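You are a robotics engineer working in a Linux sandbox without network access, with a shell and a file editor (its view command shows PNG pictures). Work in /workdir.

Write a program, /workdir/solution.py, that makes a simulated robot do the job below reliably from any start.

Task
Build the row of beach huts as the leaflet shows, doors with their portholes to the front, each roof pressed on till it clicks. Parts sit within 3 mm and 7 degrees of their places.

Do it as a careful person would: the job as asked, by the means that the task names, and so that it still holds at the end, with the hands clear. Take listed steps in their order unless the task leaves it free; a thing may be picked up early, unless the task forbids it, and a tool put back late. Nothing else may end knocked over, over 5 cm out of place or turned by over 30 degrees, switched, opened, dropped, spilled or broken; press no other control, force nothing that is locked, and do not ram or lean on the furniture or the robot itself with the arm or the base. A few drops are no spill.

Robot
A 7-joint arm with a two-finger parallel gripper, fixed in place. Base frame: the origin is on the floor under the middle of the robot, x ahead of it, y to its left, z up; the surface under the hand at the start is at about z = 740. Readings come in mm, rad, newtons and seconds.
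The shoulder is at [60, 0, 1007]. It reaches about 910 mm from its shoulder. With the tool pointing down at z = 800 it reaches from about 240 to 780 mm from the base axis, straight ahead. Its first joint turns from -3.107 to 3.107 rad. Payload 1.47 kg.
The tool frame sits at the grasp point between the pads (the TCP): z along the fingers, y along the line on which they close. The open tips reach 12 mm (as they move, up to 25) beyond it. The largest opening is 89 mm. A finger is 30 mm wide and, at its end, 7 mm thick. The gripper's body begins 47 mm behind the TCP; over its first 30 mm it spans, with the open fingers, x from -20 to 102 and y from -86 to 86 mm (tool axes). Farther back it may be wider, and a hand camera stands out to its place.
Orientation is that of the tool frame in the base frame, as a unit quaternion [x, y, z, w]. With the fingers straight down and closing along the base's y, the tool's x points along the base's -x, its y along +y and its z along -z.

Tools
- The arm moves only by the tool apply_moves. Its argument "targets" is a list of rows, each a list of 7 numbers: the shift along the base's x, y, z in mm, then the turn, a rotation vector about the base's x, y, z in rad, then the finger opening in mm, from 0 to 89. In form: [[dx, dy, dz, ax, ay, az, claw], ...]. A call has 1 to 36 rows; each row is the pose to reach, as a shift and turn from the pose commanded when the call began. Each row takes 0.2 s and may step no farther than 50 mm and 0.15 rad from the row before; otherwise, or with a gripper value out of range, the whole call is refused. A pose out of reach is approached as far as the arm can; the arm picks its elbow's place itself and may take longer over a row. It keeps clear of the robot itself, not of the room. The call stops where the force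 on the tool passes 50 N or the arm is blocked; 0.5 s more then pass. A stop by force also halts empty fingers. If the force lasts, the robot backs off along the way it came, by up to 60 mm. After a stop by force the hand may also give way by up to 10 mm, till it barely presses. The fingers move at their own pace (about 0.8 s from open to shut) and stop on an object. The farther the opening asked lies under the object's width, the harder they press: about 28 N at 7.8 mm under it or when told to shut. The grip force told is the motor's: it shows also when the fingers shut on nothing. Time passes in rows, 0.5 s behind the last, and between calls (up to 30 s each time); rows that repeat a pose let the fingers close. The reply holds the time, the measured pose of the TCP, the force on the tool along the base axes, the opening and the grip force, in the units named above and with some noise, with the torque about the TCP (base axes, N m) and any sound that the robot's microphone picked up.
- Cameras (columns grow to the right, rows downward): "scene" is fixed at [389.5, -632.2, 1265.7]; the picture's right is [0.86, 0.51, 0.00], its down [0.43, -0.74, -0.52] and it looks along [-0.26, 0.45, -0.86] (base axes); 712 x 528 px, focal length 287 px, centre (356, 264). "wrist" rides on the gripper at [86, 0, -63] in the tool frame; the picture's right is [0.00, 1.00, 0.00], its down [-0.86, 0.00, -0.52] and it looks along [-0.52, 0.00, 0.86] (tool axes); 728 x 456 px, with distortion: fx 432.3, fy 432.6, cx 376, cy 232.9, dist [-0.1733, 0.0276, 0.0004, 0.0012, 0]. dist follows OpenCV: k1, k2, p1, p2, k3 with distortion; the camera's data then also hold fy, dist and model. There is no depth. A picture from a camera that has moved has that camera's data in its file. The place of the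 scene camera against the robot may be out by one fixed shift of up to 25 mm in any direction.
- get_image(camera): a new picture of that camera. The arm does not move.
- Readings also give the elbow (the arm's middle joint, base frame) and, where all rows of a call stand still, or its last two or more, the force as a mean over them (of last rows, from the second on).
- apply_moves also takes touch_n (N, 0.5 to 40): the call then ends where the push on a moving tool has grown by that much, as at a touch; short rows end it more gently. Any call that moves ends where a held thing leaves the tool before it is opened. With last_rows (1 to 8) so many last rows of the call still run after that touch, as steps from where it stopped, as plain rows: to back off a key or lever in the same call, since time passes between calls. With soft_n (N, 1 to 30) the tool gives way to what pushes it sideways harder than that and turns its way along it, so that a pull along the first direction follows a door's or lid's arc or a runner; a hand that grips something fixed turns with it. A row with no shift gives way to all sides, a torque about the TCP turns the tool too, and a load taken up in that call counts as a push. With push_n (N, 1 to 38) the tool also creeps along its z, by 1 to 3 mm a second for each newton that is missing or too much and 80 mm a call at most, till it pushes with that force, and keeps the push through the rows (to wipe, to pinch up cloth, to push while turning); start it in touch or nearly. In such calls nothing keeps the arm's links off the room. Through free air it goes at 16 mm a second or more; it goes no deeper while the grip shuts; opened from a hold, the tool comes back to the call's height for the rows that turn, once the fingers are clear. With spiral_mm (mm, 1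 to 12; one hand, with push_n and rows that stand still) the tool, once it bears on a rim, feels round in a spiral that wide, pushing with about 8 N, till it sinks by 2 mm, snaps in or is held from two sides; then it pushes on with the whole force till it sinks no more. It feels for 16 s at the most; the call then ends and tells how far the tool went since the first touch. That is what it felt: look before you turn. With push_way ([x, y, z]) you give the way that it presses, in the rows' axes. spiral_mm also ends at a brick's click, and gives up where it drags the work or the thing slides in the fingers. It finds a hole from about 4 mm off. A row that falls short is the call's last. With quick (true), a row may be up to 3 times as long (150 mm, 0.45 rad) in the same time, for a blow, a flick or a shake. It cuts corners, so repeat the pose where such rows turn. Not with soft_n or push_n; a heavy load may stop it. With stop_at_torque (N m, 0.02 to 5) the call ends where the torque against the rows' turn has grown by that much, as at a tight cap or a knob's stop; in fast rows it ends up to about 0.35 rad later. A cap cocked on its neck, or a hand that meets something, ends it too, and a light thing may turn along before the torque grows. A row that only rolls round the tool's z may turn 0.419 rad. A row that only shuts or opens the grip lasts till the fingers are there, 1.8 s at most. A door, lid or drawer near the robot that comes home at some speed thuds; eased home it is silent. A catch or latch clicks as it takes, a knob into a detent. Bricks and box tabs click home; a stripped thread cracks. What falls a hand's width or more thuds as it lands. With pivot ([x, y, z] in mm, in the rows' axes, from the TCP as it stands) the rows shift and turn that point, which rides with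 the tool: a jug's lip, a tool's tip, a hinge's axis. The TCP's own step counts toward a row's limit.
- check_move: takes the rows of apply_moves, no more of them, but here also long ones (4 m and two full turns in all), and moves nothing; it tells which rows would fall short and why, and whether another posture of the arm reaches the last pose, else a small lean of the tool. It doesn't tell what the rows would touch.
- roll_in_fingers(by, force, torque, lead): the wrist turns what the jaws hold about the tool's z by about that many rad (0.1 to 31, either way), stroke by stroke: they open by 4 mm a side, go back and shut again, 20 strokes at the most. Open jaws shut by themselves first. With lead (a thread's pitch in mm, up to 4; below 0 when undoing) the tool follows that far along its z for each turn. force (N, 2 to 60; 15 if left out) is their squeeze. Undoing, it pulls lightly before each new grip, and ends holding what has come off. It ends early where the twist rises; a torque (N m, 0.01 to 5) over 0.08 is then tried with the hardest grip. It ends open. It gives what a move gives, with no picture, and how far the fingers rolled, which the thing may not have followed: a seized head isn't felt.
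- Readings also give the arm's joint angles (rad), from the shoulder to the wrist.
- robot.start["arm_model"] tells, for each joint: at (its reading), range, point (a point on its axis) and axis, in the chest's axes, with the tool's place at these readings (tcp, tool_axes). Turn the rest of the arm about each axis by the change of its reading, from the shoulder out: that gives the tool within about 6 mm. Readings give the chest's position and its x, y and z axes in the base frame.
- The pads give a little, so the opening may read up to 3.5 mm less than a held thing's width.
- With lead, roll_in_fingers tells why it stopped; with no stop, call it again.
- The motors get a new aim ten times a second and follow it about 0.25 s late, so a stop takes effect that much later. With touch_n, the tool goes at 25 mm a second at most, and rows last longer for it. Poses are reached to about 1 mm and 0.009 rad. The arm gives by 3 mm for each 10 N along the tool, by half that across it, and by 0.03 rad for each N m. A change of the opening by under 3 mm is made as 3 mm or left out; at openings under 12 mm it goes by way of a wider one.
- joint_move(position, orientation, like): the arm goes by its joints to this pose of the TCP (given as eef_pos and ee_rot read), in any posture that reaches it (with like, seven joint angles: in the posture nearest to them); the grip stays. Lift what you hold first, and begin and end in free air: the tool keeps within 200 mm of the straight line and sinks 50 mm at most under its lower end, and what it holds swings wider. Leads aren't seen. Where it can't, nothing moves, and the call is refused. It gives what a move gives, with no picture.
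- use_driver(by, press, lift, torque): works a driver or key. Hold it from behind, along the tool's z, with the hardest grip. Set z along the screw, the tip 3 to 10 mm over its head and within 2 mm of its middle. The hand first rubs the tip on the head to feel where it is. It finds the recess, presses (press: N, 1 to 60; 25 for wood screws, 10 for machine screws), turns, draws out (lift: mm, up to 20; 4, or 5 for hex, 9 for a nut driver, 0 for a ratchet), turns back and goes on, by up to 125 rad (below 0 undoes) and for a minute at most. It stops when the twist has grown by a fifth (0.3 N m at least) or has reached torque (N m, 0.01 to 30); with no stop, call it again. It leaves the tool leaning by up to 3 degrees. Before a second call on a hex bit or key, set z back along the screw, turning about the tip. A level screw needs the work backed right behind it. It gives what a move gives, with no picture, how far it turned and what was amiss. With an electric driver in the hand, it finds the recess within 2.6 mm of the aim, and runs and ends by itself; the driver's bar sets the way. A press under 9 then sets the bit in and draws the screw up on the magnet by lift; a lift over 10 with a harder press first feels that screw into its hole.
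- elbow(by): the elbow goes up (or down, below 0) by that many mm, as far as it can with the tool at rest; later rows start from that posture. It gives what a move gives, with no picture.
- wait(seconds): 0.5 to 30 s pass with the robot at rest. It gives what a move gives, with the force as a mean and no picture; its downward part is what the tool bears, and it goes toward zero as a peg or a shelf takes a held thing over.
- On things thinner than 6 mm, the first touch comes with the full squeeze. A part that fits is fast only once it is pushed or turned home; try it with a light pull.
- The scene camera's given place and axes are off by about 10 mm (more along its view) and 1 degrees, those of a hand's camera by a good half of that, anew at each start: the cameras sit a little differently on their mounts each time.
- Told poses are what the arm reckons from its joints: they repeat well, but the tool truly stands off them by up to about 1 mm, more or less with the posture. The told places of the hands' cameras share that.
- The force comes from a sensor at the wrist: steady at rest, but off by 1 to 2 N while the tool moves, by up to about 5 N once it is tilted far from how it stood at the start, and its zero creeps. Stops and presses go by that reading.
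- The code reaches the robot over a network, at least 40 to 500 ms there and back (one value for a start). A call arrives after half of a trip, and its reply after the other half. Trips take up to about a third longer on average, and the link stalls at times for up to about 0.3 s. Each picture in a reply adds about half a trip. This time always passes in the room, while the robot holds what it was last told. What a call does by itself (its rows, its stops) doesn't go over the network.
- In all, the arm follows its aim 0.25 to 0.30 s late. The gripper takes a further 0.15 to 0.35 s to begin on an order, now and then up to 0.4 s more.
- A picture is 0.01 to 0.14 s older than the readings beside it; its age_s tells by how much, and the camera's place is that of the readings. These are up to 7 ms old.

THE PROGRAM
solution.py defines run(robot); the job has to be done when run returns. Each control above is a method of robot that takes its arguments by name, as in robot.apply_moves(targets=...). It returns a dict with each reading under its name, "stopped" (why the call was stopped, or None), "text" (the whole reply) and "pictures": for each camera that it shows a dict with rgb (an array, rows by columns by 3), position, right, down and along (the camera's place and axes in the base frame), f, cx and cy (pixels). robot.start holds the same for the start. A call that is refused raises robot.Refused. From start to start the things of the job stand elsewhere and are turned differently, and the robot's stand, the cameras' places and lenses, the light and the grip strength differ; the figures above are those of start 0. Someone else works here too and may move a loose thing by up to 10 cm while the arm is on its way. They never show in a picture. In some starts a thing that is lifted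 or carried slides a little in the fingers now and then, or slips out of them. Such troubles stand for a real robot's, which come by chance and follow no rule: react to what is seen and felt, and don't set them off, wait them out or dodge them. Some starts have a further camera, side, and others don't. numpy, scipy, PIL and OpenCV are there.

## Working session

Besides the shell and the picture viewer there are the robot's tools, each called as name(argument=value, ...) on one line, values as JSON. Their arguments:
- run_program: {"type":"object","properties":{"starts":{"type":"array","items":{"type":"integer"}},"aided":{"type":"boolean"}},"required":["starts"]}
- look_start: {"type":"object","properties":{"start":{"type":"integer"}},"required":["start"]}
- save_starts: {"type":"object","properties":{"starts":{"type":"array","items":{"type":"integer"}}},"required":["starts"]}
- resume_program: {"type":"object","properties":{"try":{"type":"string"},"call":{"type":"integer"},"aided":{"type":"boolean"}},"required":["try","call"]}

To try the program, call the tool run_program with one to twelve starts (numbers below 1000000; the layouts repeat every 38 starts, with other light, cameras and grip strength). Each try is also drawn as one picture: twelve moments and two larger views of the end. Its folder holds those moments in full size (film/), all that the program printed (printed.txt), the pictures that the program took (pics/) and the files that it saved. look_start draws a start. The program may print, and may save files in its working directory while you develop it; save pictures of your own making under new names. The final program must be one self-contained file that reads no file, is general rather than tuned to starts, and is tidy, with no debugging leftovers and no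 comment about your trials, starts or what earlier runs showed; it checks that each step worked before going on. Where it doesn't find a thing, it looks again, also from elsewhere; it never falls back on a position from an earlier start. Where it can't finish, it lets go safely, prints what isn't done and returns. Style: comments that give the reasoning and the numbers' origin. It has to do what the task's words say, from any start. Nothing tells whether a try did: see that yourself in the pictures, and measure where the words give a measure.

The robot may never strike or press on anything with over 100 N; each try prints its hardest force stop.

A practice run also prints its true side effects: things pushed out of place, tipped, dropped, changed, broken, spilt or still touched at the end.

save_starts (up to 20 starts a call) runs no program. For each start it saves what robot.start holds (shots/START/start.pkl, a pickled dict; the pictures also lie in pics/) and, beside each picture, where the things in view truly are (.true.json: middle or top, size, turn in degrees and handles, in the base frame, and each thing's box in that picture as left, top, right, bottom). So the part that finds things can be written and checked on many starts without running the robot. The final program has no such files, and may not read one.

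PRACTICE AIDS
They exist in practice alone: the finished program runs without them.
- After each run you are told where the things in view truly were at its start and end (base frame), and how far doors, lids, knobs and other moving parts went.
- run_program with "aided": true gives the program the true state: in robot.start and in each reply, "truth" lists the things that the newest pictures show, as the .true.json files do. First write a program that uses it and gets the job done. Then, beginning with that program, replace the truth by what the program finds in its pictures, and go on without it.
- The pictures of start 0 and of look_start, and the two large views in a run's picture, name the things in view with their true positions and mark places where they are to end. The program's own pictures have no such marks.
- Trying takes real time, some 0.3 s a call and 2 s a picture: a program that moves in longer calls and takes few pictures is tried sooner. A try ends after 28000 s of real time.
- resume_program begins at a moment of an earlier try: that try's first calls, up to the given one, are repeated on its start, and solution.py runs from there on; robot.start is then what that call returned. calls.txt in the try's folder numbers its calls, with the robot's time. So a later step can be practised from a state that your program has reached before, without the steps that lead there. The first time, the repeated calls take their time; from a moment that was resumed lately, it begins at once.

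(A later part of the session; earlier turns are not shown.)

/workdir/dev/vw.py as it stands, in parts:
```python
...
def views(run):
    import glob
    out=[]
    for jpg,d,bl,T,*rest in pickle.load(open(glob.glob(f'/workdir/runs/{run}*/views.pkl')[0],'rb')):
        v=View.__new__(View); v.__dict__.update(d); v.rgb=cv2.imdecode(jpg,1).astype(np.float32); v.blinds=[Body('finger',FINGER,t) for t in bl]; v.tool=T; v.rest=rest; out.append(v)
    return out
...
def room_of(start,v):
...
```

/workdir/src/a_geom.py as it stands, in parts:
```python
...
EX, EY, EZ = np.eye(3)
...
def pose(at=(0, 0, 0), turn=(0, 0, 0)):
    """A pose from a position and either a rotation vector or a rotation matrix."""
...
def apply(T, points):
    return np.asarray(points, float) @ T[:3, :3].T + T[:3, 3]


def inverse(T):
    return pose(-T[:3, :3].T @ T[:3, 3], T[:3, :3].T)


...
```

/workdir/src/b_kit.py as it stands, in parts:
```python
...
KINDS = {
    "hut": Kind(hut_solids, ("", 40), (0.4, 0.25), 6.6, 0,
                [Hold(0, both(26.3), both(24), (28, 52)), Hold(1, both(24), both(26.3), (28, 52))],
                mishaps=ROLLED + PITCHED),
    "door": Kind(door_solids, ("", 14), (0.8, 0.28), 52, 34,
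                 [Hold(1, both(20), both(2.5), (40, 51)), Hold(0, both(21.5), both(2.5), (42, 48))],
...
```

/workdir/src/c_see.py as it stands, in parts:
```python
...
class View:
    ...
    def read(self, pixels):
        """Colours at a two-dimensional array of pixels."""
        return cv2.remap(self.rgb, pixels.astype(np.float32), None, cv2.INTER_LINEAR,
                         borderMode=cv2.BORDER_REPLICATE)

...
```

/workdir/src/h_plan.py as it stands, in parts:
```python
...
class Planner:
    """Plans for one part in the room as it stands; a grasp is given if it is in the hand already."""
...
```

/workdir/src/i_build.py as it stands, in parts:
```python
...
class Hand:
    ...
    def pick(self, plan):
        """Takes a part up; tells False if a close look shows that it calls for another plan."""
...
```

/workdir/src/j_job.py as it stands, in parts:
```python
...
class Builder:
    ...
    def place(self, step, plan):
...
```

```bash
cd /workdir; cat src/i_build.py; sed -n '500,512p' runs/015_start9/calls.txt | cut -c1-260
```

```text
# ----------------------------------------------------------------------------------------
# Handling a part
# ----------------------------------------------------------------------------------------


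class Mishap(Exception):
    """A pick or a placing didn't go as planned; the text says what was seen or felt."""


def fit_held(held, tool, view, known):
    """The part in the hand as a view shows it, given its pose in the room if it has kept its place.

    Flat pads leave it free only to slide along them and to turn about the line on which they
    close. So an edge counts by how far these motions shift it, and the less likely a motion is
    (none, straight down, any), the better it has to fit.
    """
    evidence, side = Evidence(view, known), tool[:3, 1]
    down = unit(side[2] * side - EZ + 0.01 * tool[:3, 2])
    axes = np.array([np.cross(side, down), side, down]).T

    def fit(P, aside, sink, turn, doubt):
        body = held.at(P)
        met = refine(body, [view], (), (aside, 0.5, sink, 0.005, turn, 0.005), (6, 4, 3), axes)
        motion, edges = body.edges
        weight = np.minimum(norm(motion[:, ::2] * (1, 1, 0.04)), 2) + 0.05
        body.worth = weight @ edges / weight.sum() + 0.1 * judge(body, [evidence], met).likeness - doubt
        return body

    fits = [fit(held.T, 0.2, 0.2, 0.005, 0)]
    fits += [fit(shifted(held.T, s * down), 0.15, 2, 0.003, 0.07) for s in np.arange(1.5, 20, 2.5)]
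    steps, tries = np.linspace(-12, 12, 13), []
    shifts = box(steps, [0], steps) @ axes.T
    for angle in range(-48, 49, 8):
        body = held.at(turned(held.T, angle * DEG * side, apply(tool, 15 * EZ)))
        score = evidence.score(body, shifts, held.shape.radius / 14)[0]
        score = score - 0.002 * abs(score.max()) * norm(shifts)
        tries.append((score.max(), shifted(body.T, shifts[score.argmax()])))
    tries = [P for _, P in sorted(tries, key=lambda t: -t[0])[:3]]
    fits += [fit(P, 3, 3, 0.2, 0.17) for P in (held.T, *tries)]
    best = max(fits, key=lambda body: body.worth)
    log("    held", *(f"{((b.middle - held.middle) @ axes).round(1)} {turn_between(held.T, b.T) @ axes[:, 1] / DEG:.1f} {b.likeness:.1f} {b.worth:.2f}{'*' * (b is best)} |" for b in (max(g, key=lambda b: b.worth) for g in (fits[:1], fits[1:9], fits[9:]))), "SLID" * (best is not fits[0])) #D
    return best


class Hand:
    """Takes parts up and sets them down."""

    def __init__(self, room, survey):
        self.room, self.arm, self.survey = room, room.arm, survey
        self.trouble = None    # the place to look at if what is under way goes amiss

    def pick(self, plan):
        """Takes a part up; tells False if a close look shows that it calls for another plan."""
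        room, arm, part, grasp, way = self.room, self.arm, plan.part, plan.grasp, plan.pick.way
        self.trouble, arm.claw = part.middle, OPEN
        # One view is across the fingers, and one along them from where they then go down.
        across = plan.pick.T[:3, 1] * np.sign(np.cross(part.middle, plan.pick.T[:3, 1])[2])
        side = room.look_at(part.middle, heading(across), 190)
        arm.claw = plan.pick.opening
        if not room.travel(plan.pick.back(), plan.postures[0]):
            raise Mishap("the hand didn't get there")
        if abs(arm.opening - arm.claw) > 2:
            arm.grip(arm.claw)
        before = part.T
        if not self.survey.confirm(part, [view for view in (side, room.view()) if view]):
            raise Mishap("it isn't where it was")
        if KINDS[part.kind].round and not len(KINDS[part.kind].flats):    # its spin needn't be followed
            change = swing(before[:3, 2], part.T[:3, 2])
        else:
            change = turn_between(before, part.T)
        centre = apply(before, part.shape.middle)
        T = shifted(turned(plan.pick.T, change, centre), part.middle - centre)
        if norm(part.middle - centre) > 4 or norm(change) > 8 * DEG:
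            return False
        arm.line(shifted(T, HOVER * way))
        if arm.creep(shifted(T, 4 * way), 25, 4) or arm.creep(T, 7):
            log("    short by", arm.T[:3, 3] - T[:3, 3], arm.force) #D
            if not arm.is_at(T, 2.5):
                arm.line(shifted(T, HOVER * way), 10)
                raise Mishap("the fingers met something on the way down")
            arm.shift(0.6 * way)
        # 8 mm under the width gives the hardest grip, and a lost part then shows as a narrower opening.
        arm.grip(grasp.width - 8)
        log("    grip", arm.opening, grasp.width, arm.force, (arm.T[:3, 3] - T[:3, 3]).round(1)) #D
        if not -3.6 < arm.opening - grasp.width < 2.5:
            arm.grip(plan.pick.opening)
            arm.line(shifted(T, HOVER * way), 10)
            raise Mishap("the fingers didn't close on it")
        # The pads centre the part between them.
        room.loose.remove(part)
        room.held = part.at(shifted(inverse(T) @ part.T, (inverse(arm.T) @ T)[:3, 3] * (1, 0, 1)))
        self.carry(arm.shift(14 * EZ, 5) or arm.shift((HOVER - 14) * EZ))
        return True

    def gripping(self):
        return self.room.held is not None and self.arm.opening > self.arm.claw + 2

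    def carry(self, stopped):
        """Checks a move with a part in the hand."""
        room = self.room
        if not self.gripping():
            self.trouble = apply(self.arm.T, room.held.middle) * (1, 1, 0) + room.table * EZ
            self.survey.missing.append(room.held)
            room.held = None
            raise Mishap("it slipped out of the fingers")
        if stopped:
            raise Mishap("the hand was stopped on its way")

    def planner(self):
        held, arm = self.room.held, self.arm
        return Planner(self.room, held.at(arm.T @ held.T), Grasp(inverse(held.T), round(arm.opening, 1), 0))

    def look(self):
        """Takes a view and notes how the part sits in the fingers; returns both."""
        room, view = self.room, self.room.view(show_held=True)
        held = fit_held(room.held.at(self.arm.T @ room.held.T), self.arm.T, view, room.bodies)
        room.held.T = inverse(self.arm.T) @ held.T
        return view, held

    def let_go(self, opening, way, P):
        """Opens the fingers and backs off; returns the part, which is expected to come to rest at P."""
        room, arm = self.room, self.arm
        part = room.held.at(P)
        arm.shift(0.5 * EZ)
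        arm.grip(opening)
        room.held, self.trouble = None, part.middle
        room.loose.append(part)
        if not arm.shift(10 * way, 5):
            arm.shift((HOVER - 10) * way)
        return part

    def lower(self, by):
        """Goes down by so much at most, till the part or the fingers touch."""
        arm = self.arm
        if not arm.creep(shifted(arm.aim, (12 - by) * EZ), 25):
            arm.creep(shifted(arm.aim, -12 * EZ))
        self.carry(None)

    def set_aside(self, plan):
        room, arm = self.room, self.arm
        self.carry(not room.travel(shifted(plan.place.T, 35 * EZ), plan.postures[1]))
        self.look()
        T = plan.goal @ inverse(room.held.T)
        if norm(turn_between(T, plan.place.T)) < 10 * DEG:
            self.carry(arm.line(shifted(T, (35 + plan.rise) * EZ)))
        self.lower(35 + 5 * (plan.rise == 0))
        part = self.let_go(plan.place.opening, plan.place.way, shifted(arm.T @ room.held.T, -plan.rise * EZ))
        if not self.survey.confirm(part, [room.view()]):
            raise Mishap("it didn't stay as it was set down")

    def free(self):
        """Sets down what is held: in the open if that can be done, else on what lies under it."""
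        room, arm = self.room, self.arm
        try:
            if room.held:
                self.carry(None)
                arm.shift(40 * EZ, 10)
                self.look()
                plan = self.planner().aside()
                if plan:
                    self.set_aside(plan)
        except Mishap as mishap:
            log("    free:", mishap) #D
        try:
            if room.held:
                self.lower(arm.T[2, 3] - room.table)
                self.let_go(arm.opening + 8, EZ, arm.T @ room.held.T)
        except Mishap as mishap:
            log("    free:", mishap) #D

    def insert(self, T, entry, ring, snap):
        """Lowers the held part by entry mm from its seat's mouth to T; tells whether it got there.

        Seats have about 0.5 mm of play, as much as the arm's scatter; so where the part comes
        down on the rim, it is lifted and tried again on a ring round the aim. snap is how far
        short it may stop because the rest is to be pressed.
        """
        arm = self.arm
        for tap in [np.zeros(3)] + [0.7 * ring * level(2.4 * i) for i in range(3 + 3 * ring)]:
            here = shifted(T, tap)
            self.carry(arm.line(shifted(here, (entry + 2.5) * EZ)))
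            arm.creep(shifted(here, max(entry - 6, -1.5) * EZ), touch=4)
            self.carry(None)
            left = (arm.T - T)[2, 3]
            log(f"    tap {(tap @ T[:3, :3])[:2].round(1)} left {left:.1f} of {entry:.1f}", arm.force, ((arm.T - here)[:3, 3] * (1, 1, 0) @ T[:3, :3])[:2].round(1)) #D
            if left < max(entry - 2.5, 1.0):
                break
        else:
            return False
        if left > 5:
            arm.creep(shifted(here, 2 * EZ), 12, 5)
        for touch in (6, 12):
            if (arm.T - T)[2, 3] > snap + (0.5 if touch < 10 else 1.5):
                arm.creep(shifted(here, -1.5 * EZ), touch=touch)
                log(f"    in: left {arm.T[2, 3] - T[2, 3]:.1f}", arm.force) #D
        self.carry(None)
        return (arm.T - T)[2, 3] < snap + 2.5

    def press(self, roof):
        """Presses a roof on with the finger tips on its ridge, since it would slide between the pads.

        Push fits take up to 35 N. Tells whether it clicked.
        """
        room, arm = self.room, self.arm
        ridge = roof.T[:3, 1] * np.sign(roof.T[:3, 1] @ arm.T[:3, 1])
        for turn in (-90, 90):
            T = pose(apply(roof.T, (22 + tip_reach(20)) * EZ), pointing_down(heading(ridge) + turn * DEG))
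            postures = arm.kinematics.postures(T)
            arm.claw, clicks = 20, arm.clicks
            if postures and room.travel(shifted(T, 25 * EZ), postures[0][1]):
                break
        else:
            return False
        if not arm.creep(shifted(T, 9 * EZ), 25):
            arm.creep(shifted(T, -2 * EZ))
        log("    ridge at", (arm.T - T)[2, 3].round(1), end=" ") #D
        for force in (18, 28, 38, 38):
            if arm.clicks == clicks and (arm.T - T)[2, 3] < 5.5:
                arm.press(force)
                log("pressed", force, (arm.T - T)[:3, 3].round(1), (turn_between(T, arm.T) / DEG).round(1), arm.force, end=" ") #D
        arm.line(shifted(T, 30 * EZ), 6)
        log() #D
        return arm.clicks > clicks

500 1183.3 s get_image
501 1185.0 s apply_moves
502 1187.7 s apply_moves
503 1189.1 s apply_moves
504 1191.0 s apply_moves
505 1192.8 s apply_moves
506 1194.3 s apply_moves
507 1196.3 s apply_moves
508 1197.9 s joint_move
509 1199.7 s joint_move
510 1201.5 s joint_move
511 1203.9 s apply_moves
512 1204.2 s get_image
```

```bash
cd /workdir; ls runs/015_start9; head -c 600 runs/015_start9/printed.txt; cat src/h_plan.py; grep -n "CALLS" src/*.py | head
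```

```text
calls.txt
film
film.png
log.txt
pics
printed.txt
solution.py
views.pkl
roof: the fingers didn't close on it.
finial: the hand was stopped on its way.
finial: the hand was stopped on its way.
finial: the hand was stopped on its way.
finial: the hand was stopped on its way.
finial: the hand was stopped on its way.
finial: the hand was stopped on its way.
finial: the hand was stopped on its way.
boat: the hand was stopped on its way.
Not done: finial on the roof on the blue hut.

# ----------------------------------------------------------------------------------------
# Choosing a grasp that suits both where a part lies and where it is to go
# ----------------------------------------------------------------------------------------

HOVER = 45.0    # mm from which the hand comes in to a part, and to which it backs off


def lean_cost(down):
    """The cost of a tool whose z has this downward share: nothing when upright, 1 at 30 degrees."""
    return (np.arccos(np.clip(down, -1, 1)) / (30 * DEG)) ** 1.5


class Grasp:
    """The tool's pose H in a part's frame, the width between the pads, and a cost."""

    def __init__(self, H, width, cost):
        self.H, self.width, self.cost = H, width, cost


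def grasps(part, goals):
    """The ways to lay the pads on a part with the tool not far from upright at either end; best first."""
    kind, down, found = KINDS[part.kind], -part.T[2, :3], []
    downs, floor = np.array([-goal[2, :3] for goal in goals]), (part.shape.all @ down).max()
    for rank, hold in enumerate(kind.holds):
        if kind.round:    # the first line across it is the level one
            angles = kind.flats if len(kind.flats) else heading(down) / DEG + np.arange(90, 450, 15)
            spins = [pose(turn=a * DEG * EZ) for a in angles]
            sides = [(apply(S, hold.axis), apply(S, hold.patch)) for S in spins]
        else:
            sides = [(hold.axis, hold.patch), (-hold.axis, hold.patch)]
        for (y, patch), tilt in itertools.product(sides, range(0, 360, 10)):
            z = apply(pose(turn=tilt * DEG * y), EY if y[2] else -EZ)
            if min(z @ down, (downs @ z).max()) < -0.05:
                continue
            R = np.array([np.cross(y, z), y, z]).T
            (u, v, w), slope = (patch @ R).T, down @ R
            base = 0.5 * rank + lean_cost(z @ down) + lean_cost((downs @ z).max())
            for aside in (0, 4, -4, 8, -8, 11, -11):
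                # A finger's lowest corner stays 1.2 mm over what the part stands on.
                middle = u.mean() + aside
                corner = slope[:2] @ (middle, v[0]) + abs(slope[:2]) @ (15, hold.width / 2 + 7)
                deepest = (floor - 1.2 - corner) / max(slope[2], 0.01)
                for tip in np.unique(np.minimum(w.max() + np.array([3, 1.5, 0, -2, -4, -7, -10, -14]), deepest)):
                    # The rubber covers a finger but for 1.5 mm round its rim.
                    share = ((abs(u - middle) < 13.5) & (w < tip - 1.4)).mean() / min(1, 27 / max(np.ptp(u), 1))
                    if share > 0.3:
                        cost = base + 4 * max(0, 1 - share) ** 1.5 + 0.05 * abs(aside) + 0.02 * max(tip - w.max(), 0)
                        found.append(Grasp(pose(R @ (middle, v[0], tip - tip_reach(hold.width)), R), hold.width, cost))
    return sorted(found, key=lambda grasp: grasp.cost)


class Berth:
    """The hand round a part: its pose, its opening, the way back from there, and the arm's postures."""

    def __init__(self, T, opening, way, cost, postures=()):
        self.T, self.opening, self.way, self.cost, self.postures = T, opening, way, cost, postures

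    def back(self, by=HOVER):
        return shifted(self.T, by * self.way)


class Plan:
    def __init__(self, part, grasp, pick, goal, place, postures, cost):
        self.part, self.grasp, self.pick, self.goal, self.place = part, grasp, pick, goal, place
        self.postures, self.cost = postures, cost
        self.rise = (place.T - goal @ grasp.H)[2, 3]    # how far short of the goal the part is let go


class Planner:
    """Plans for one part in the room as it stands; a grasp is given if it is in the hand already."""

    def __init__(self, room, part, grasp=None):
        self.room, self.part, self.grasp, self.known = room, part, grasp, {}
        self.others = [body for body in room.bodies if body is not part]
        # The least gap round the hand, in mm; a plan that is under way isn't dropped for a hair's breadth.
        self.margin = 0.0 if grasp else 0.7

    def _gap(self, solids):
        floor = (solids[..., 2] - solids[..., 3]).min(-1) - self.room.table
        return np.minimum(clearance(solids, self.others, 6.0), floor)

    def berth(self, T, width, P):
        """The best berth at the tool's pose T with the part at P, or None."""
        part, shut = self.part.at(P), moved(T, hand_balls(width))
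        if self._gap(shut) < self.margin or not self.grasp and clearance(shut, [part], 1.0) < -1.5:
            return None
        options, side = [], T[:3, 1]
        ways = [unit(EZ - side[2] * side)] + [-T[:3, 2]] * int(T[2, 2] > -0.98)
        # The pads stand 6 mm off the part where there is room for that, else 3.5.
        for way, (play, cost) in itertools.product(ways, ((6, 0), (3.5, 0.4))):
            hand = moved(T, hand_balls(width + 2 * play))
            path = np.array([hand + np.r_[s * way, 0] for s in (0, 4, 10, 18, 28, HOVER)])
            gaps = self._gap(path)
            if min(gaps[0], gaps[1:].min() - 0.5, clearance(path, [part], 3.0).min() - 0.8) > self.margin:
                cost += 0.35 * max(0, 4.5 - gaps[1:].min()) ** 2
                options.append(Berth(T, width + 2 * play, way, cost))
                if cost < 0.4:
                    break
        return min(options, key=lambda berth: berth.cost, default=None)

    def _postures(self, T):
        """Postures for T; they change little with a small shift, so each is worked out once."""
        key = tuple(np.r_[(T[:3, 3] / 12).round(), (T[:3, 1:3] * 25).round().ravel()])
            room = self.room
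            clear = (p for p in room.arm.kinematics.postures(T) if room.room_at([], None, [p[1]]) > 12)
            self.known[key] = list(itertools.islice(clear, 4))

    def reachable(self, T, width, P):
        """A berth with the arm's postures for it, or None."""
        postures = self._postures(T)
        berth = postures and self.berth(T, width, P)
        if not berth:
            return None
        berth.postures = postures
        return berth

    def setting(self, grasp, goal, drop):
        """The berth in which the part is let go: at the goal, or where the fingers are in the way
        as little above it as will do."""
        T = goal @ grasp.H
        key = (grasp.width, *(T[:3] * (30, 30, 30, 2)).round().ravel())
            self.known[key] = None
            if T[2, 2] < 0.05 and self._postures(T):
                rises, hand = np.arange(0, drop + 0.5), moved(T, hand_balls(grasp.width))
                clear = self._gap(np.array([hand + (0, 0, rise, 0) for rise in rises])) > self.margin + (rises > 0)
                up = rises[clear.argmax()] * EZ
                berth = self.known[key] = self.reachable(shifted(T, up), grasp.width, shifted(goal, up))
                if berth:
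                    berth.cost += up[2] / max(drop, 1)

    def plan(self, goals, drop=0, limit=14.0):
        """The cheapest way to take the part to one of the goals, or None."""
        best, arm = None, self.room.arm
        for grasp in [self.grasp] if self.grasp else grasps(self.part, goals):
            if grasp.cost >= limit:
                break
            if self.grasp:
                pick = Berth(arm.T, arm.opening, EZ, 0, [(0, arm.joints)])
            else:
                pick = self.reachable(self.part.T @ grasp.H, grasp.width, self.part.T)
            if not pick or grasp.cost + pick.cost + pick.postures[0][0] >= limit:
                continue
            least = lean_cost(max(-(goal @ grasp.H)[2, 2] for goal in goals))
            for goal in goals:
                cost = grasp.cost + pick.cost + lean_cost(-(goal @ grasp.H)[2, 2]) - least
                place = cost < limit and self.setting(grasp, goal, drop)
                for (a, p), (b, q) in itertools.product(pick.postures, place.postures if place else ()):
                    # Turning the last joint costs little; a change of the wrist's posture swings the part.
                    total = cost + place.cost + a + b + abs(p - q) @ (0, 0, 0.3, 0, 0.3, 0.1, 0.08)
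                    if total < limit:
                        best, limit = Plan(self.part, grasp, pick, goal, place, (p, q), total), total - 0.15
        return best

    def aside(self):
        """A plan that leaves the part in the open and as near upright as one move can, or None."""
        kind = KINDS[self.part.kind]
        for low, high in ((0, 1), (60, 100), (100, 181)):
            leans = [lean for lean in kind.rests + kind.mishaps if low <= norm(np.array(lean)) < high]
            # What stands on a thin peg would topple.
            if leans and (low or self.part.kind not in ("finial", "parasol")):
                plan = self._parking(leans)
                if plan:
                    return plan
        return self._parking([swing(self.part.T[2, :3], EZ) / DEG], 15)

    def _spots(self):
        """Three places on the trays' bare felt, far from other things and easy to reach."""
        room = self.room
        spots = np.vstack([apply(tray.T, grid((80, 80), 20).reshape(-1, 3)) for tray in room.trays])
        things = [body for body in self.others if body not in room.trays]
        flat = np.array([min(tray.distance(spot + grid((40, 40), 10).reshape(-1, 3) + 3 * EZ).min()
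                             for tray in room.trays) > 0 for spot in spots])
        worth = clearance(balls(spots + 8 * EZ, 0)[:, None], things, 110.0) - 1000 * ~flat
        worth -= 0.3 * abs(norm((spots - room.arm.kinematics.shoulder)[:, :2]) - 480)
        for _ in range(3):
            spot = spots[worth.argmax()]
            worth -= 200 * (norm(spots - spot) < 70)
            yield spot

    def _parking(self, leans, drop=0):
        """A plan that sets the part down on a tray in one of these leans, or None."""
        shape, things = self.part.shape, [body for body in self.others if body not in self.room.trays]
        for spot in self._spots():
            goals = []
            for lean, yaw in itertools.product(leans, range(0, 360, 30)):
                R = (pose(turn=yaw * DEG * EZ) @ pose(turn=np.array(lean) * DEG))[:3, :3]
                goal = pose(np.r_[spot[:2] - (R @ shape.middle)[:2], spot[2] - (shape.all @ R[2]).min()], R)
                # A lying part is left with its top towards the robot, the side from which it is taken next.
                handy = abs(R[2, 2]) > 0.5 or R[:2, 2] @ unit(spot[:2]) < -0.45
                if handy and clearance(balls(apply(goal, shape.skin), 0), things) > 6:
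                    goals.append(goal)
            plan = goals and self.plan(goals, drop)
            if plan:
                return plan
        return None


class Step:
    """One part of the model: its kind, its colour, the step it sits on (None: the beach) and where."""

    def __init__(self, kind, at, host=None, colour=""):
        self.kind, self.seat, self.host, self.colour = kind, pose(at), host, colour
        self.body, self.tries, self.clicked = None, 0, False

    def takes(self, part):
        return (part.kind, part.colour) == (self.kind, self.colour)

    def __str__(self):
        return f"{self.colour} {self.kind}".strip() + (f" on the {self.host}" if self.host else "")


def stages(huts, doors):
    """The leaflet's steps in their order, given its colours from left to right."""
    huts = [Step("hut", (x, 40.15, 0), None, colour) for x, colour in zip(HUT_X, huts)]
    doors = [Step("door", (0, -20.1, 0), hut, colour) for hut, colour in zip(huts, doors)]
    roofs = [Step("roof", (0, 0, 52), hut) for hut in huts]
    finials = [Step("finial", (0, 0, 22), roof) for roof in roofs]
    # The low things go first, so that the tall ones aren't in the hand's way.
    extras = [Step("boat", (-95, -47, 0.3)), Step("buoy", (-22, -47, 0)),
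              Step("parasol", (45, -47, 0)), Step("gull", (115, -47, 0))]
    return [huts, doors, roofs, finials, extras]

src/a_geom.py:15:CALLS = [0] #D
src/e_arm.py:145:        if "heard" in reply["text"] or (reply["stopped"] and "as was asked" not in reply["stopped"]): log("    !", reply["stopped"], re.findall("heard:.*", reply["text"]), self.force, self.opening, CALLS[0]) #D
src/f_room.py:52:        LOG.append((view, arm.T, CALLS[0], [(b.kind, b.colour, b.T) for b in self.bodies], self.held and (self.held.kind, self.held.colour, self.held.T))) #D
src/j_job.py:87:        log(f"{step}{' aside ' + str(plan.part) if aside else ''}: cost {plan.cost:.1f} tilts {math.acos(-plan.pick.T[2,2].clip(-1,1))/DEG:.0f}/{math.acos(-plan.place.T[2,2].clip(-1,1))/DEG:.0f} w{plan.grasp.width} rise {plan.rise:.0f} call {CALLS[0]} view {len(LOG)}") #D
src/j_job.py:93:            log(f"  MISHAP {plan.part}: {mishap} call {CALLS[0]} view {len(LOG)}") #D
src/j_job.py:216:            r = f(**k); CALLS[0] += 1; return r #D
```

```bash
cd /workdir; cat src/j_job.py; cat dev/vw.py | head -70
```

```text
# ----------------------------------------------------------------------------------------
# The job
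# ----------------------------------------------------------------------------------------


class Builder:
    TRIES = 8    # moves for one step; a part that lies badly may take three of them to be stood up

    def __init__(self, robot):
        self.room = Room(robot)
        self.arm, self.survey = self.room.arm, Survey(self.room)
        self.hand = Hand(self.room, self.survey)
        self.steps = []

    def build(self):
        leaflet = stages(*self.survey.bearings())
        self.steps = [step for stage in leaflet for step in stage]
        self.survey.take_stock()
        for _ in range(2):
            for stage in leaflet:
                self.work(stage)
            if self.inspect():
                break

    def due(self, stage):
        return [s for s in stage if not s.body and s.tries < self.TRIES and (not s.host or s.host.body)]

    def work(self, stage):
        """Does a stage. Parts that aren't found or can't be taken are looked for anew, twice."""
        for again in range(3):
            if again and self.due(stage):
                for part in [p for p in self.room.loose if any(step.takes(p) for step in self.due(stage))]:
                    self.survey.forget(part)
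                self.survey.search(Survey.NEAR + Survey.FAR)
            while self.advance(stage):
                pass

    def goals(self, step):
        """The poses in which a part sits right, one for each of its turns that look alike."""
        seat, folds = (step.host.body if step.host else self.room.beach).T @ step.seat, KINDS[step.kind].folds
        return [seat @ pose(turn=2 * math.pi * i / folds * EZ) for i in range(folds)]

    def seat_of(self, step, part):
        """The goal at which a part is seen to sit, well within the task's 3 mm and 7 degrees; or None."""
        goal = min(self.goals(step), key=lambda goal: norm(turn_between(goal, part.T)))
        turn = swing(EZ, part.T[:3, 2]) if KINDS[step.kind].round else turn_between(goal, part.T)
        off = (part.middle - part.at(goal).middle) * (1, 1, 1)
        log("    sits", (off @ goal[:3, :3]).round(1), (turn / DEG).round(1)) if norm(off) < 30 else None #D
        return goal if norm(off) < 2.3 and norm(turn) < 5.5 * DEG else None

    def choose(self, steps):
        """The next move as (step, plan, whether it only sets the part down elsewhere), or None."""
        room = self.room
        pairs = [(step, Planner(room, part)) for part in room.loose
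                 for step in [s for s in steps if s.takes(part)][:1]]
        pairs.sort(key=lambda pair: (pair[0].tries, steps.index(pair[0])))
        # Parts that are easy to get at go first, which makes room for the others.
        for limit in (2.6, 4.5, 7.5):
            for step, planner in pairs:
                plan = planner.plan(self.goals(step), KINDS[step.kind].drop, limit)
                if plan:
                    return step, plan, False
        for step, planner in pairs:
            plan = planner.aside()
            if plan:
                return step, plan, True
        # What can't be got at may be hemmed in by another part.
        for step, planner in pairs:
            for other in sorted(room.loose, key=lambda p: norm(p.middle - planner.part.middle))[1:4]:
                plan = norm(other.middle - planner.part.middle) < 90 and Planner(room, other).aside()
                if plan:
                    return step, plan, True
        return None

    def advance(self, stage):
        """Moves one part on; tells whether there may be more to do in this stage."""
        steps = self.due(stage)
        for step, part in itertools.product(steps, self.room.loose):
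            if step.takes(part) and self.accept(step, part):
                return True
        move = steps and self.choose(steps)
        if not move:
            return False
        step, plan, aside = move
        step.tries += 1
        log(f"{step}{' aside ' + str(plan.part) if aside else ''}: cost {plan.cost:.1f} tilts {math.acos(-plan.pick.T[2,2].clip(-1,1))/DEG:.0f}/{math.acos(-plan.place.T[2,2].clip(-1,1))/DEG:.0f} w{plan.grasp.width} rise {plan.rise:.0f} call {CALLS[0]} view {len(LOG)}") #D
        try:
            if self.hand.pick(plan):
                self.hand.set_aside(plan) if aside else self.place(step, plan)
        except Mishap as mishap:
            print(f"{plan.part}: {mishap}.")
            log(f"  MISHAP {plan.part}: {mishap} call {CALLS[0]} view {len(LOG)}") #D
            self.hand.free()
            self.arm.claw = self.arm.opening
            self.arm.shift(30 * EZ, 10)
            self.arm.claw = OPEN
            self.survey.review(self.hand.trouble)
        return True

    def sight(self, step, plan):
        """Fits the held part and its seat in one picture, so that the arm's own errors cancel,
        and plans anew on that. Tells also whether the beach was still where it had been."""
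        view, held = self.hand.look()
        still = self.survey.check_beach([view], [held])
        if still and step.host:    # it has half a millimetre of play on its own seat
            host = step.host.body
            others = [body for body in self.room.built if body is not host]
            old = host.middle #D
            met = refine(host, [view], others + [held], (0.5, 0.5, 0.1, 0.001, 0.001, 0.01), (4, 3))
            log("    host", (host.middle - old).round(1), f"{met:.2f}") #D
            if met < 0.15:
                raise Mishap(f"the {host} isn't as it was built")
        planner, goals, drop = self.hand.planner(), self.goals(step), KINDS[step.kind].drop
        goals.sort(key=lambda goal: norm(turn_between(goal, plan.goal)))
        plan = planner.plan(goals[:1], drop) or planner.plan(goals, drop)
        if not plan:
            raise Mishap("it can't be put in as it is held")
        return plan, still

    def line_up(self, step, plan):
        """Sights the part from high over its seat and then from 5 mm, and again while the aim changes."""
        room, arm, depth, close = self.room, self.arm, KINDS[step.kind].depth, False
        for _ in range(7):
            mouth = shifted(plan.place.T, (depth - plan.rise) * EZ)
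            if close:
                self.hand.carry(arm.line(pose(np.r_[mouth[:2, 3], arm.aim[2, 3]], mouth[:3, :3])))
                if arm.creep(shifted(mouth, 5 * EZ), 25):
                    arm.shift(5 * EZ)
                self.hand.carry(None)
            else:
                self.hand.carry(not room.travel(shifted(mouth, 35 * EZ), plan.postures[1]))
            last, (plan, still) = plan, self.sight(step, plan)
            change = norm((plan.goal @ plan.grasp.H - last.goal @ last.grasp.H)[:3, 3])
            change += 30 * norm(turn_between(plan.place.T, last.place.T))
            if still and close and change < 2.5:
                return plan
            if close and change > 6:
                self.hand.carry(arm.shift(25 * EZ))
            close = still and change <= 6
        raise Mishap("it couldn't be lined up")

    def place(self, step, plan):
        room, arm, hand, depth = self.room, self.arm, self.hand, KINDS[step.kind].depth
        hand.trouble, clicks = plan.goal[:3, 3], arm.clicks
        for ring in (1, 2, 3):
            plan = self.line_up(step, plan)
            # A roof meets its catch half way down its plug.
            if hand.insert(plan.place.T, depth - plan.rise, ring, depth / 2 * (step.kind == "roof")):
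                break
            hand.carry(arm.line(shifted(arm.aim, (plan.place.T[2, 3] + depth + 15 - arm.aim[2, 3]) * EZ), 5))
        else:
            raise Mishap("it didn't go in")
        part = hand.let_go(plan.place.opening, plan.place.way, plan.goal)
        if step.kind == "roof":
            step.clicked = arm.clicks > clicks or hand.press(part)
        # One view may mistake the part's distance, so views from all round have the last word.
        if self.survey.confirm(part, [room.view()]) and self.accept(step, part):
            return
        part.T, views = plan.goal, self.survey.around(plan.goal[:3, 3], 230)
        if not (views and self.survey.check_beach(views, [part]) and self.survey.confirm(part, views)
                and self.accept(step, part)):
            raise Mishap("it doesn't sit right")

    def accept(self, step, part):
        """Counts a step as done if this part is seen to sit right, and a roof has clicked."""
        goal = self.seat_of(step, part)
        if goal is None:
            return False
        if step.kind == "roof" and not step.clicked:
            step.clicked = self.hand.press(part.at(goal))
            if not step.clicked:
                return False
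        if not KINDS[step.kind].round:
            part.T = goal
        else:
            part.T = pose(goal[:3, 3], heading(part.T[:3, 0]) * EZ)
        self.room.loose.remove(part)
        self.room.built.append(part)
        step.body = part
        return True

    def inspect(self):
        """Looks the whole model over; a part that isn't there any more is to be done again."""
        room, survey, sound = self.room, self.survey, True
        self.arm.claw = OPEN
        views = [survey.look((x, 0, 35), turn, 270, 12) for x, turn in ((-70, -20), (0, 20), (70, -20), (70, 20))]
        views = [view for view in views if view]
        if not views or not survey.check_beach(views, room.loose):
            return False
        for step in reversed(self.steps):
            part = step.body
            if not part or survey.shows(part, views) or survey.shows(part, survey.around(part.middle, 230)):
                continue
            if not any(other.host is step and other.body for other in self.steps):
                print(f"{step}: it is no longer in its place.")
                room.built.remove(part)
                survey.missing.append(part)
                step.body, sound = None, False
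                survey.review(part.middle)
        return sound

    def finish(self):
        """Lets go of what may be held and lifts the hand well clear."""
        room, arm = self.room, self.arm
        self.hand.free()
        arm.claw = arm.opening
        arm.shift(np.clip(room.table + 260 - arm.T[2, 3], 0, 200) * EZ)


def run(robot):
    np.set_printoptions(precision=2, suppress=True) #D
    import pickle #D
    for name in ("apply_moves", "joint_move", "get_image", "wait"): #D
        def counted(f=getattr(robot, name), **k): #D
            r = f(**k); CALLS[0] += 1; return r #D
        setattr(robot, name, counted) #D
    builder = Builder(robot)
    try:
        builder.build()
    except (GiveUp, robot.Refused) as reason:
        print(f"Stopped: {reason}.")
    finally:
        pickle.dump([(cv2.imencode(".jpg", v.rgb.astype(np.uint8), (1, 97))[1], {k: x for k, x in v.__dict__.items() if k not in ("rgb", "blinds")}, [b.T for b in v.blinds[:2]], *rest) for v, *rest in LOG], open("views.pkl", "wb")) #D
        builder.finish()
    undone = [str(step) for step in builder.steps if not step.body] if builder.steps else ["anything"]
    print(f"Not done: {'; '.join(undone)}." if undone else "The row of beach huts is built.")
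exec(open('/workdir/dev/tools.py').read())
BEACH=Body('beach',Shape(beach_solids(),4)); KIT=kit()
def model(k,c=''): return [m for m in KIT if m.kind==k and m.colour==c][0]
def views(run):
    import glob
    out=[]
    for jpg,d,bl,T,*rest in pickle.load(open(glob.glob(f'/workdir/runs/{run}*/views.pkl')[0],'rb')):
        v=View.__new__(View); v.__dict__.update(d); v.rgb=cv2.imdecode(jpg,1).astype(np.float32); v.blinds=[Body('finger',FINGER,t) for t in bl]; v.tool=T; v.rest=rest; out.append(v)
    return out
def bodies(v):
    return [(model(k,c) if k!='beach' else BEACH).at(T) for k,c,T in v.rest[1] if k not in('tray','leaflet')]
def held(v): return [model(*v.rest[2][:2]).at(v.tool@v.rest[2][2])] if v.rest[2] else []
def show(V,idx,cols=2,sc=0.95,box_=(0,0,728,456)):
    sheet([draw(V[i],[b for b in bodies(V[i]) if V[i].within(V[i].project(b.middle),-200)]+held(V[i]),box_=box_,sc=sc) for i in idx],cols)
def room_of(start,v):
    class R: pass
    r=R(); r.start=pickle.load(open(f'/workdir/shots/{start%38}/start.pkl','rb')); room=Room(r)
    room.arm.T=room.arm.aim=v.tool; n=0
    for k,c,T in v.rest[1]:
        if k=='beach': room.beach=BEACH.at(T); room.table=T[2,3]-20
        elif k=='leaflet': room.leaflet=Body(k,Shape(easel_solids(),20),T)
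        elif k=='tray': room.trays.append(Body(k,Shape(tray_solids()+(rack_solids() if n==0 else []),5),T)); n+=1
        else:
            b=model(k,c).at(T); p=apply(inverse(room.beach.T),b.middle)
            (room.built if abs(p[0])<148 and abs(p[1])<75 else room.loose).append(b)
    if v.rest[2]: room.held=model(*v.rest[2][:2]).at(v.rest[2][2])
    return room
```

```bash
cd /workdir; export OMP_NUM_THREADS=1 OPENBLAS_NUM_THREADS=1; tail -2 runs/015_start9/calls.txt; tail -3 runs/015_start9/log.txt | cut -c1-150; cat > dev/t1.py <<'E'
exec(open('/workdir/dev/vw.py').read())
np.set_printoptions(precision=2,suppress=True,linewidth=150)
V=views('015_start9')
for i in (111,112,113,114,115): print(i,V[i].rest[0],V[i].tool[:3,3],V[i].tool[:3,2])
v=V[112]; room=room_of(9,v)
part=[b for b in room.loose if b.kind=='finial'][0]; print(part.T)
roofs=[b for b in room.built if b.kind=='roof']
roof=max(roofs,key=lambda b:apply(inverse(room.beach.T),b.middle)[0])
seat=roof.T@pose((0,0,22)); goals=[seat@pose(turn=2*math.pi*i/KINDS['finial'].folds*EZ) for i in range(KINDS['finial'].folds)]
plan=Planner(room,part).plan(goals,KINDS['finial'].drop,7.5)
print(plan.cost,plan.postures, plan.pick.T, plan.place.T)
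E
python3 dev/t1.py
```

```text
994 2374.8 s get_image
995 2382.5 s apply_moves
    shows green hut 4 [-0.4 -0.3 -0.3] 1.1 0.37
    shows yellow hut 4 [ 0.1 -0.3 -0.1] 0.8 0.33
    shows red hut 4 [ 0.1  0.5 -0.3] 1.0 0.39
111 496 [530.36 -80.41 854.4 ] [ 0.  0. -1.]
112 500 [534.46 -65.74 820.66] [ 0.43 -0.75 -0.5 ]
113 512 [387.03 -44.29 983.12] [ 0.43 -0.75 -0.5 ]
114 515 [533.4  -64.88 809.66] [ 0.43 -0.75 -0.5 ]
115 523 [533.52 -65.24 819.45] [ 0.43 -0.75 -0.5 ]
[[ -0.87   0.    -0.5  544.13]
 [ -0.5    0.     0.87 -81.62]
 [  0.     1.    -0.   754.87]
 [  0.     0.     0.     1.  ]]
6.688295364461778 (array([ 0.42,  0.87,  0.  ,  2.09,  1.57, -1.04, -0.21]), array([-1.19,  0.48,  0.  ,  1.74,  0.52,  1.19,  0.92])) [[  0.25  -0.87   0.43 534.67]
 [ -0.43  -0.5   -0.75 -65.26]
 [  0.87  -0.    -0.5  775.14]
 [  0.     0.     0.     1.  ]] [[  -0.62   -0.69    0.36  347.31]
 [  -0.6     0.72    0.35 -452.63]
 [  -0.5     0.     -0.87  860.29]
 [   0.      0.      0.      1.  ]]
```

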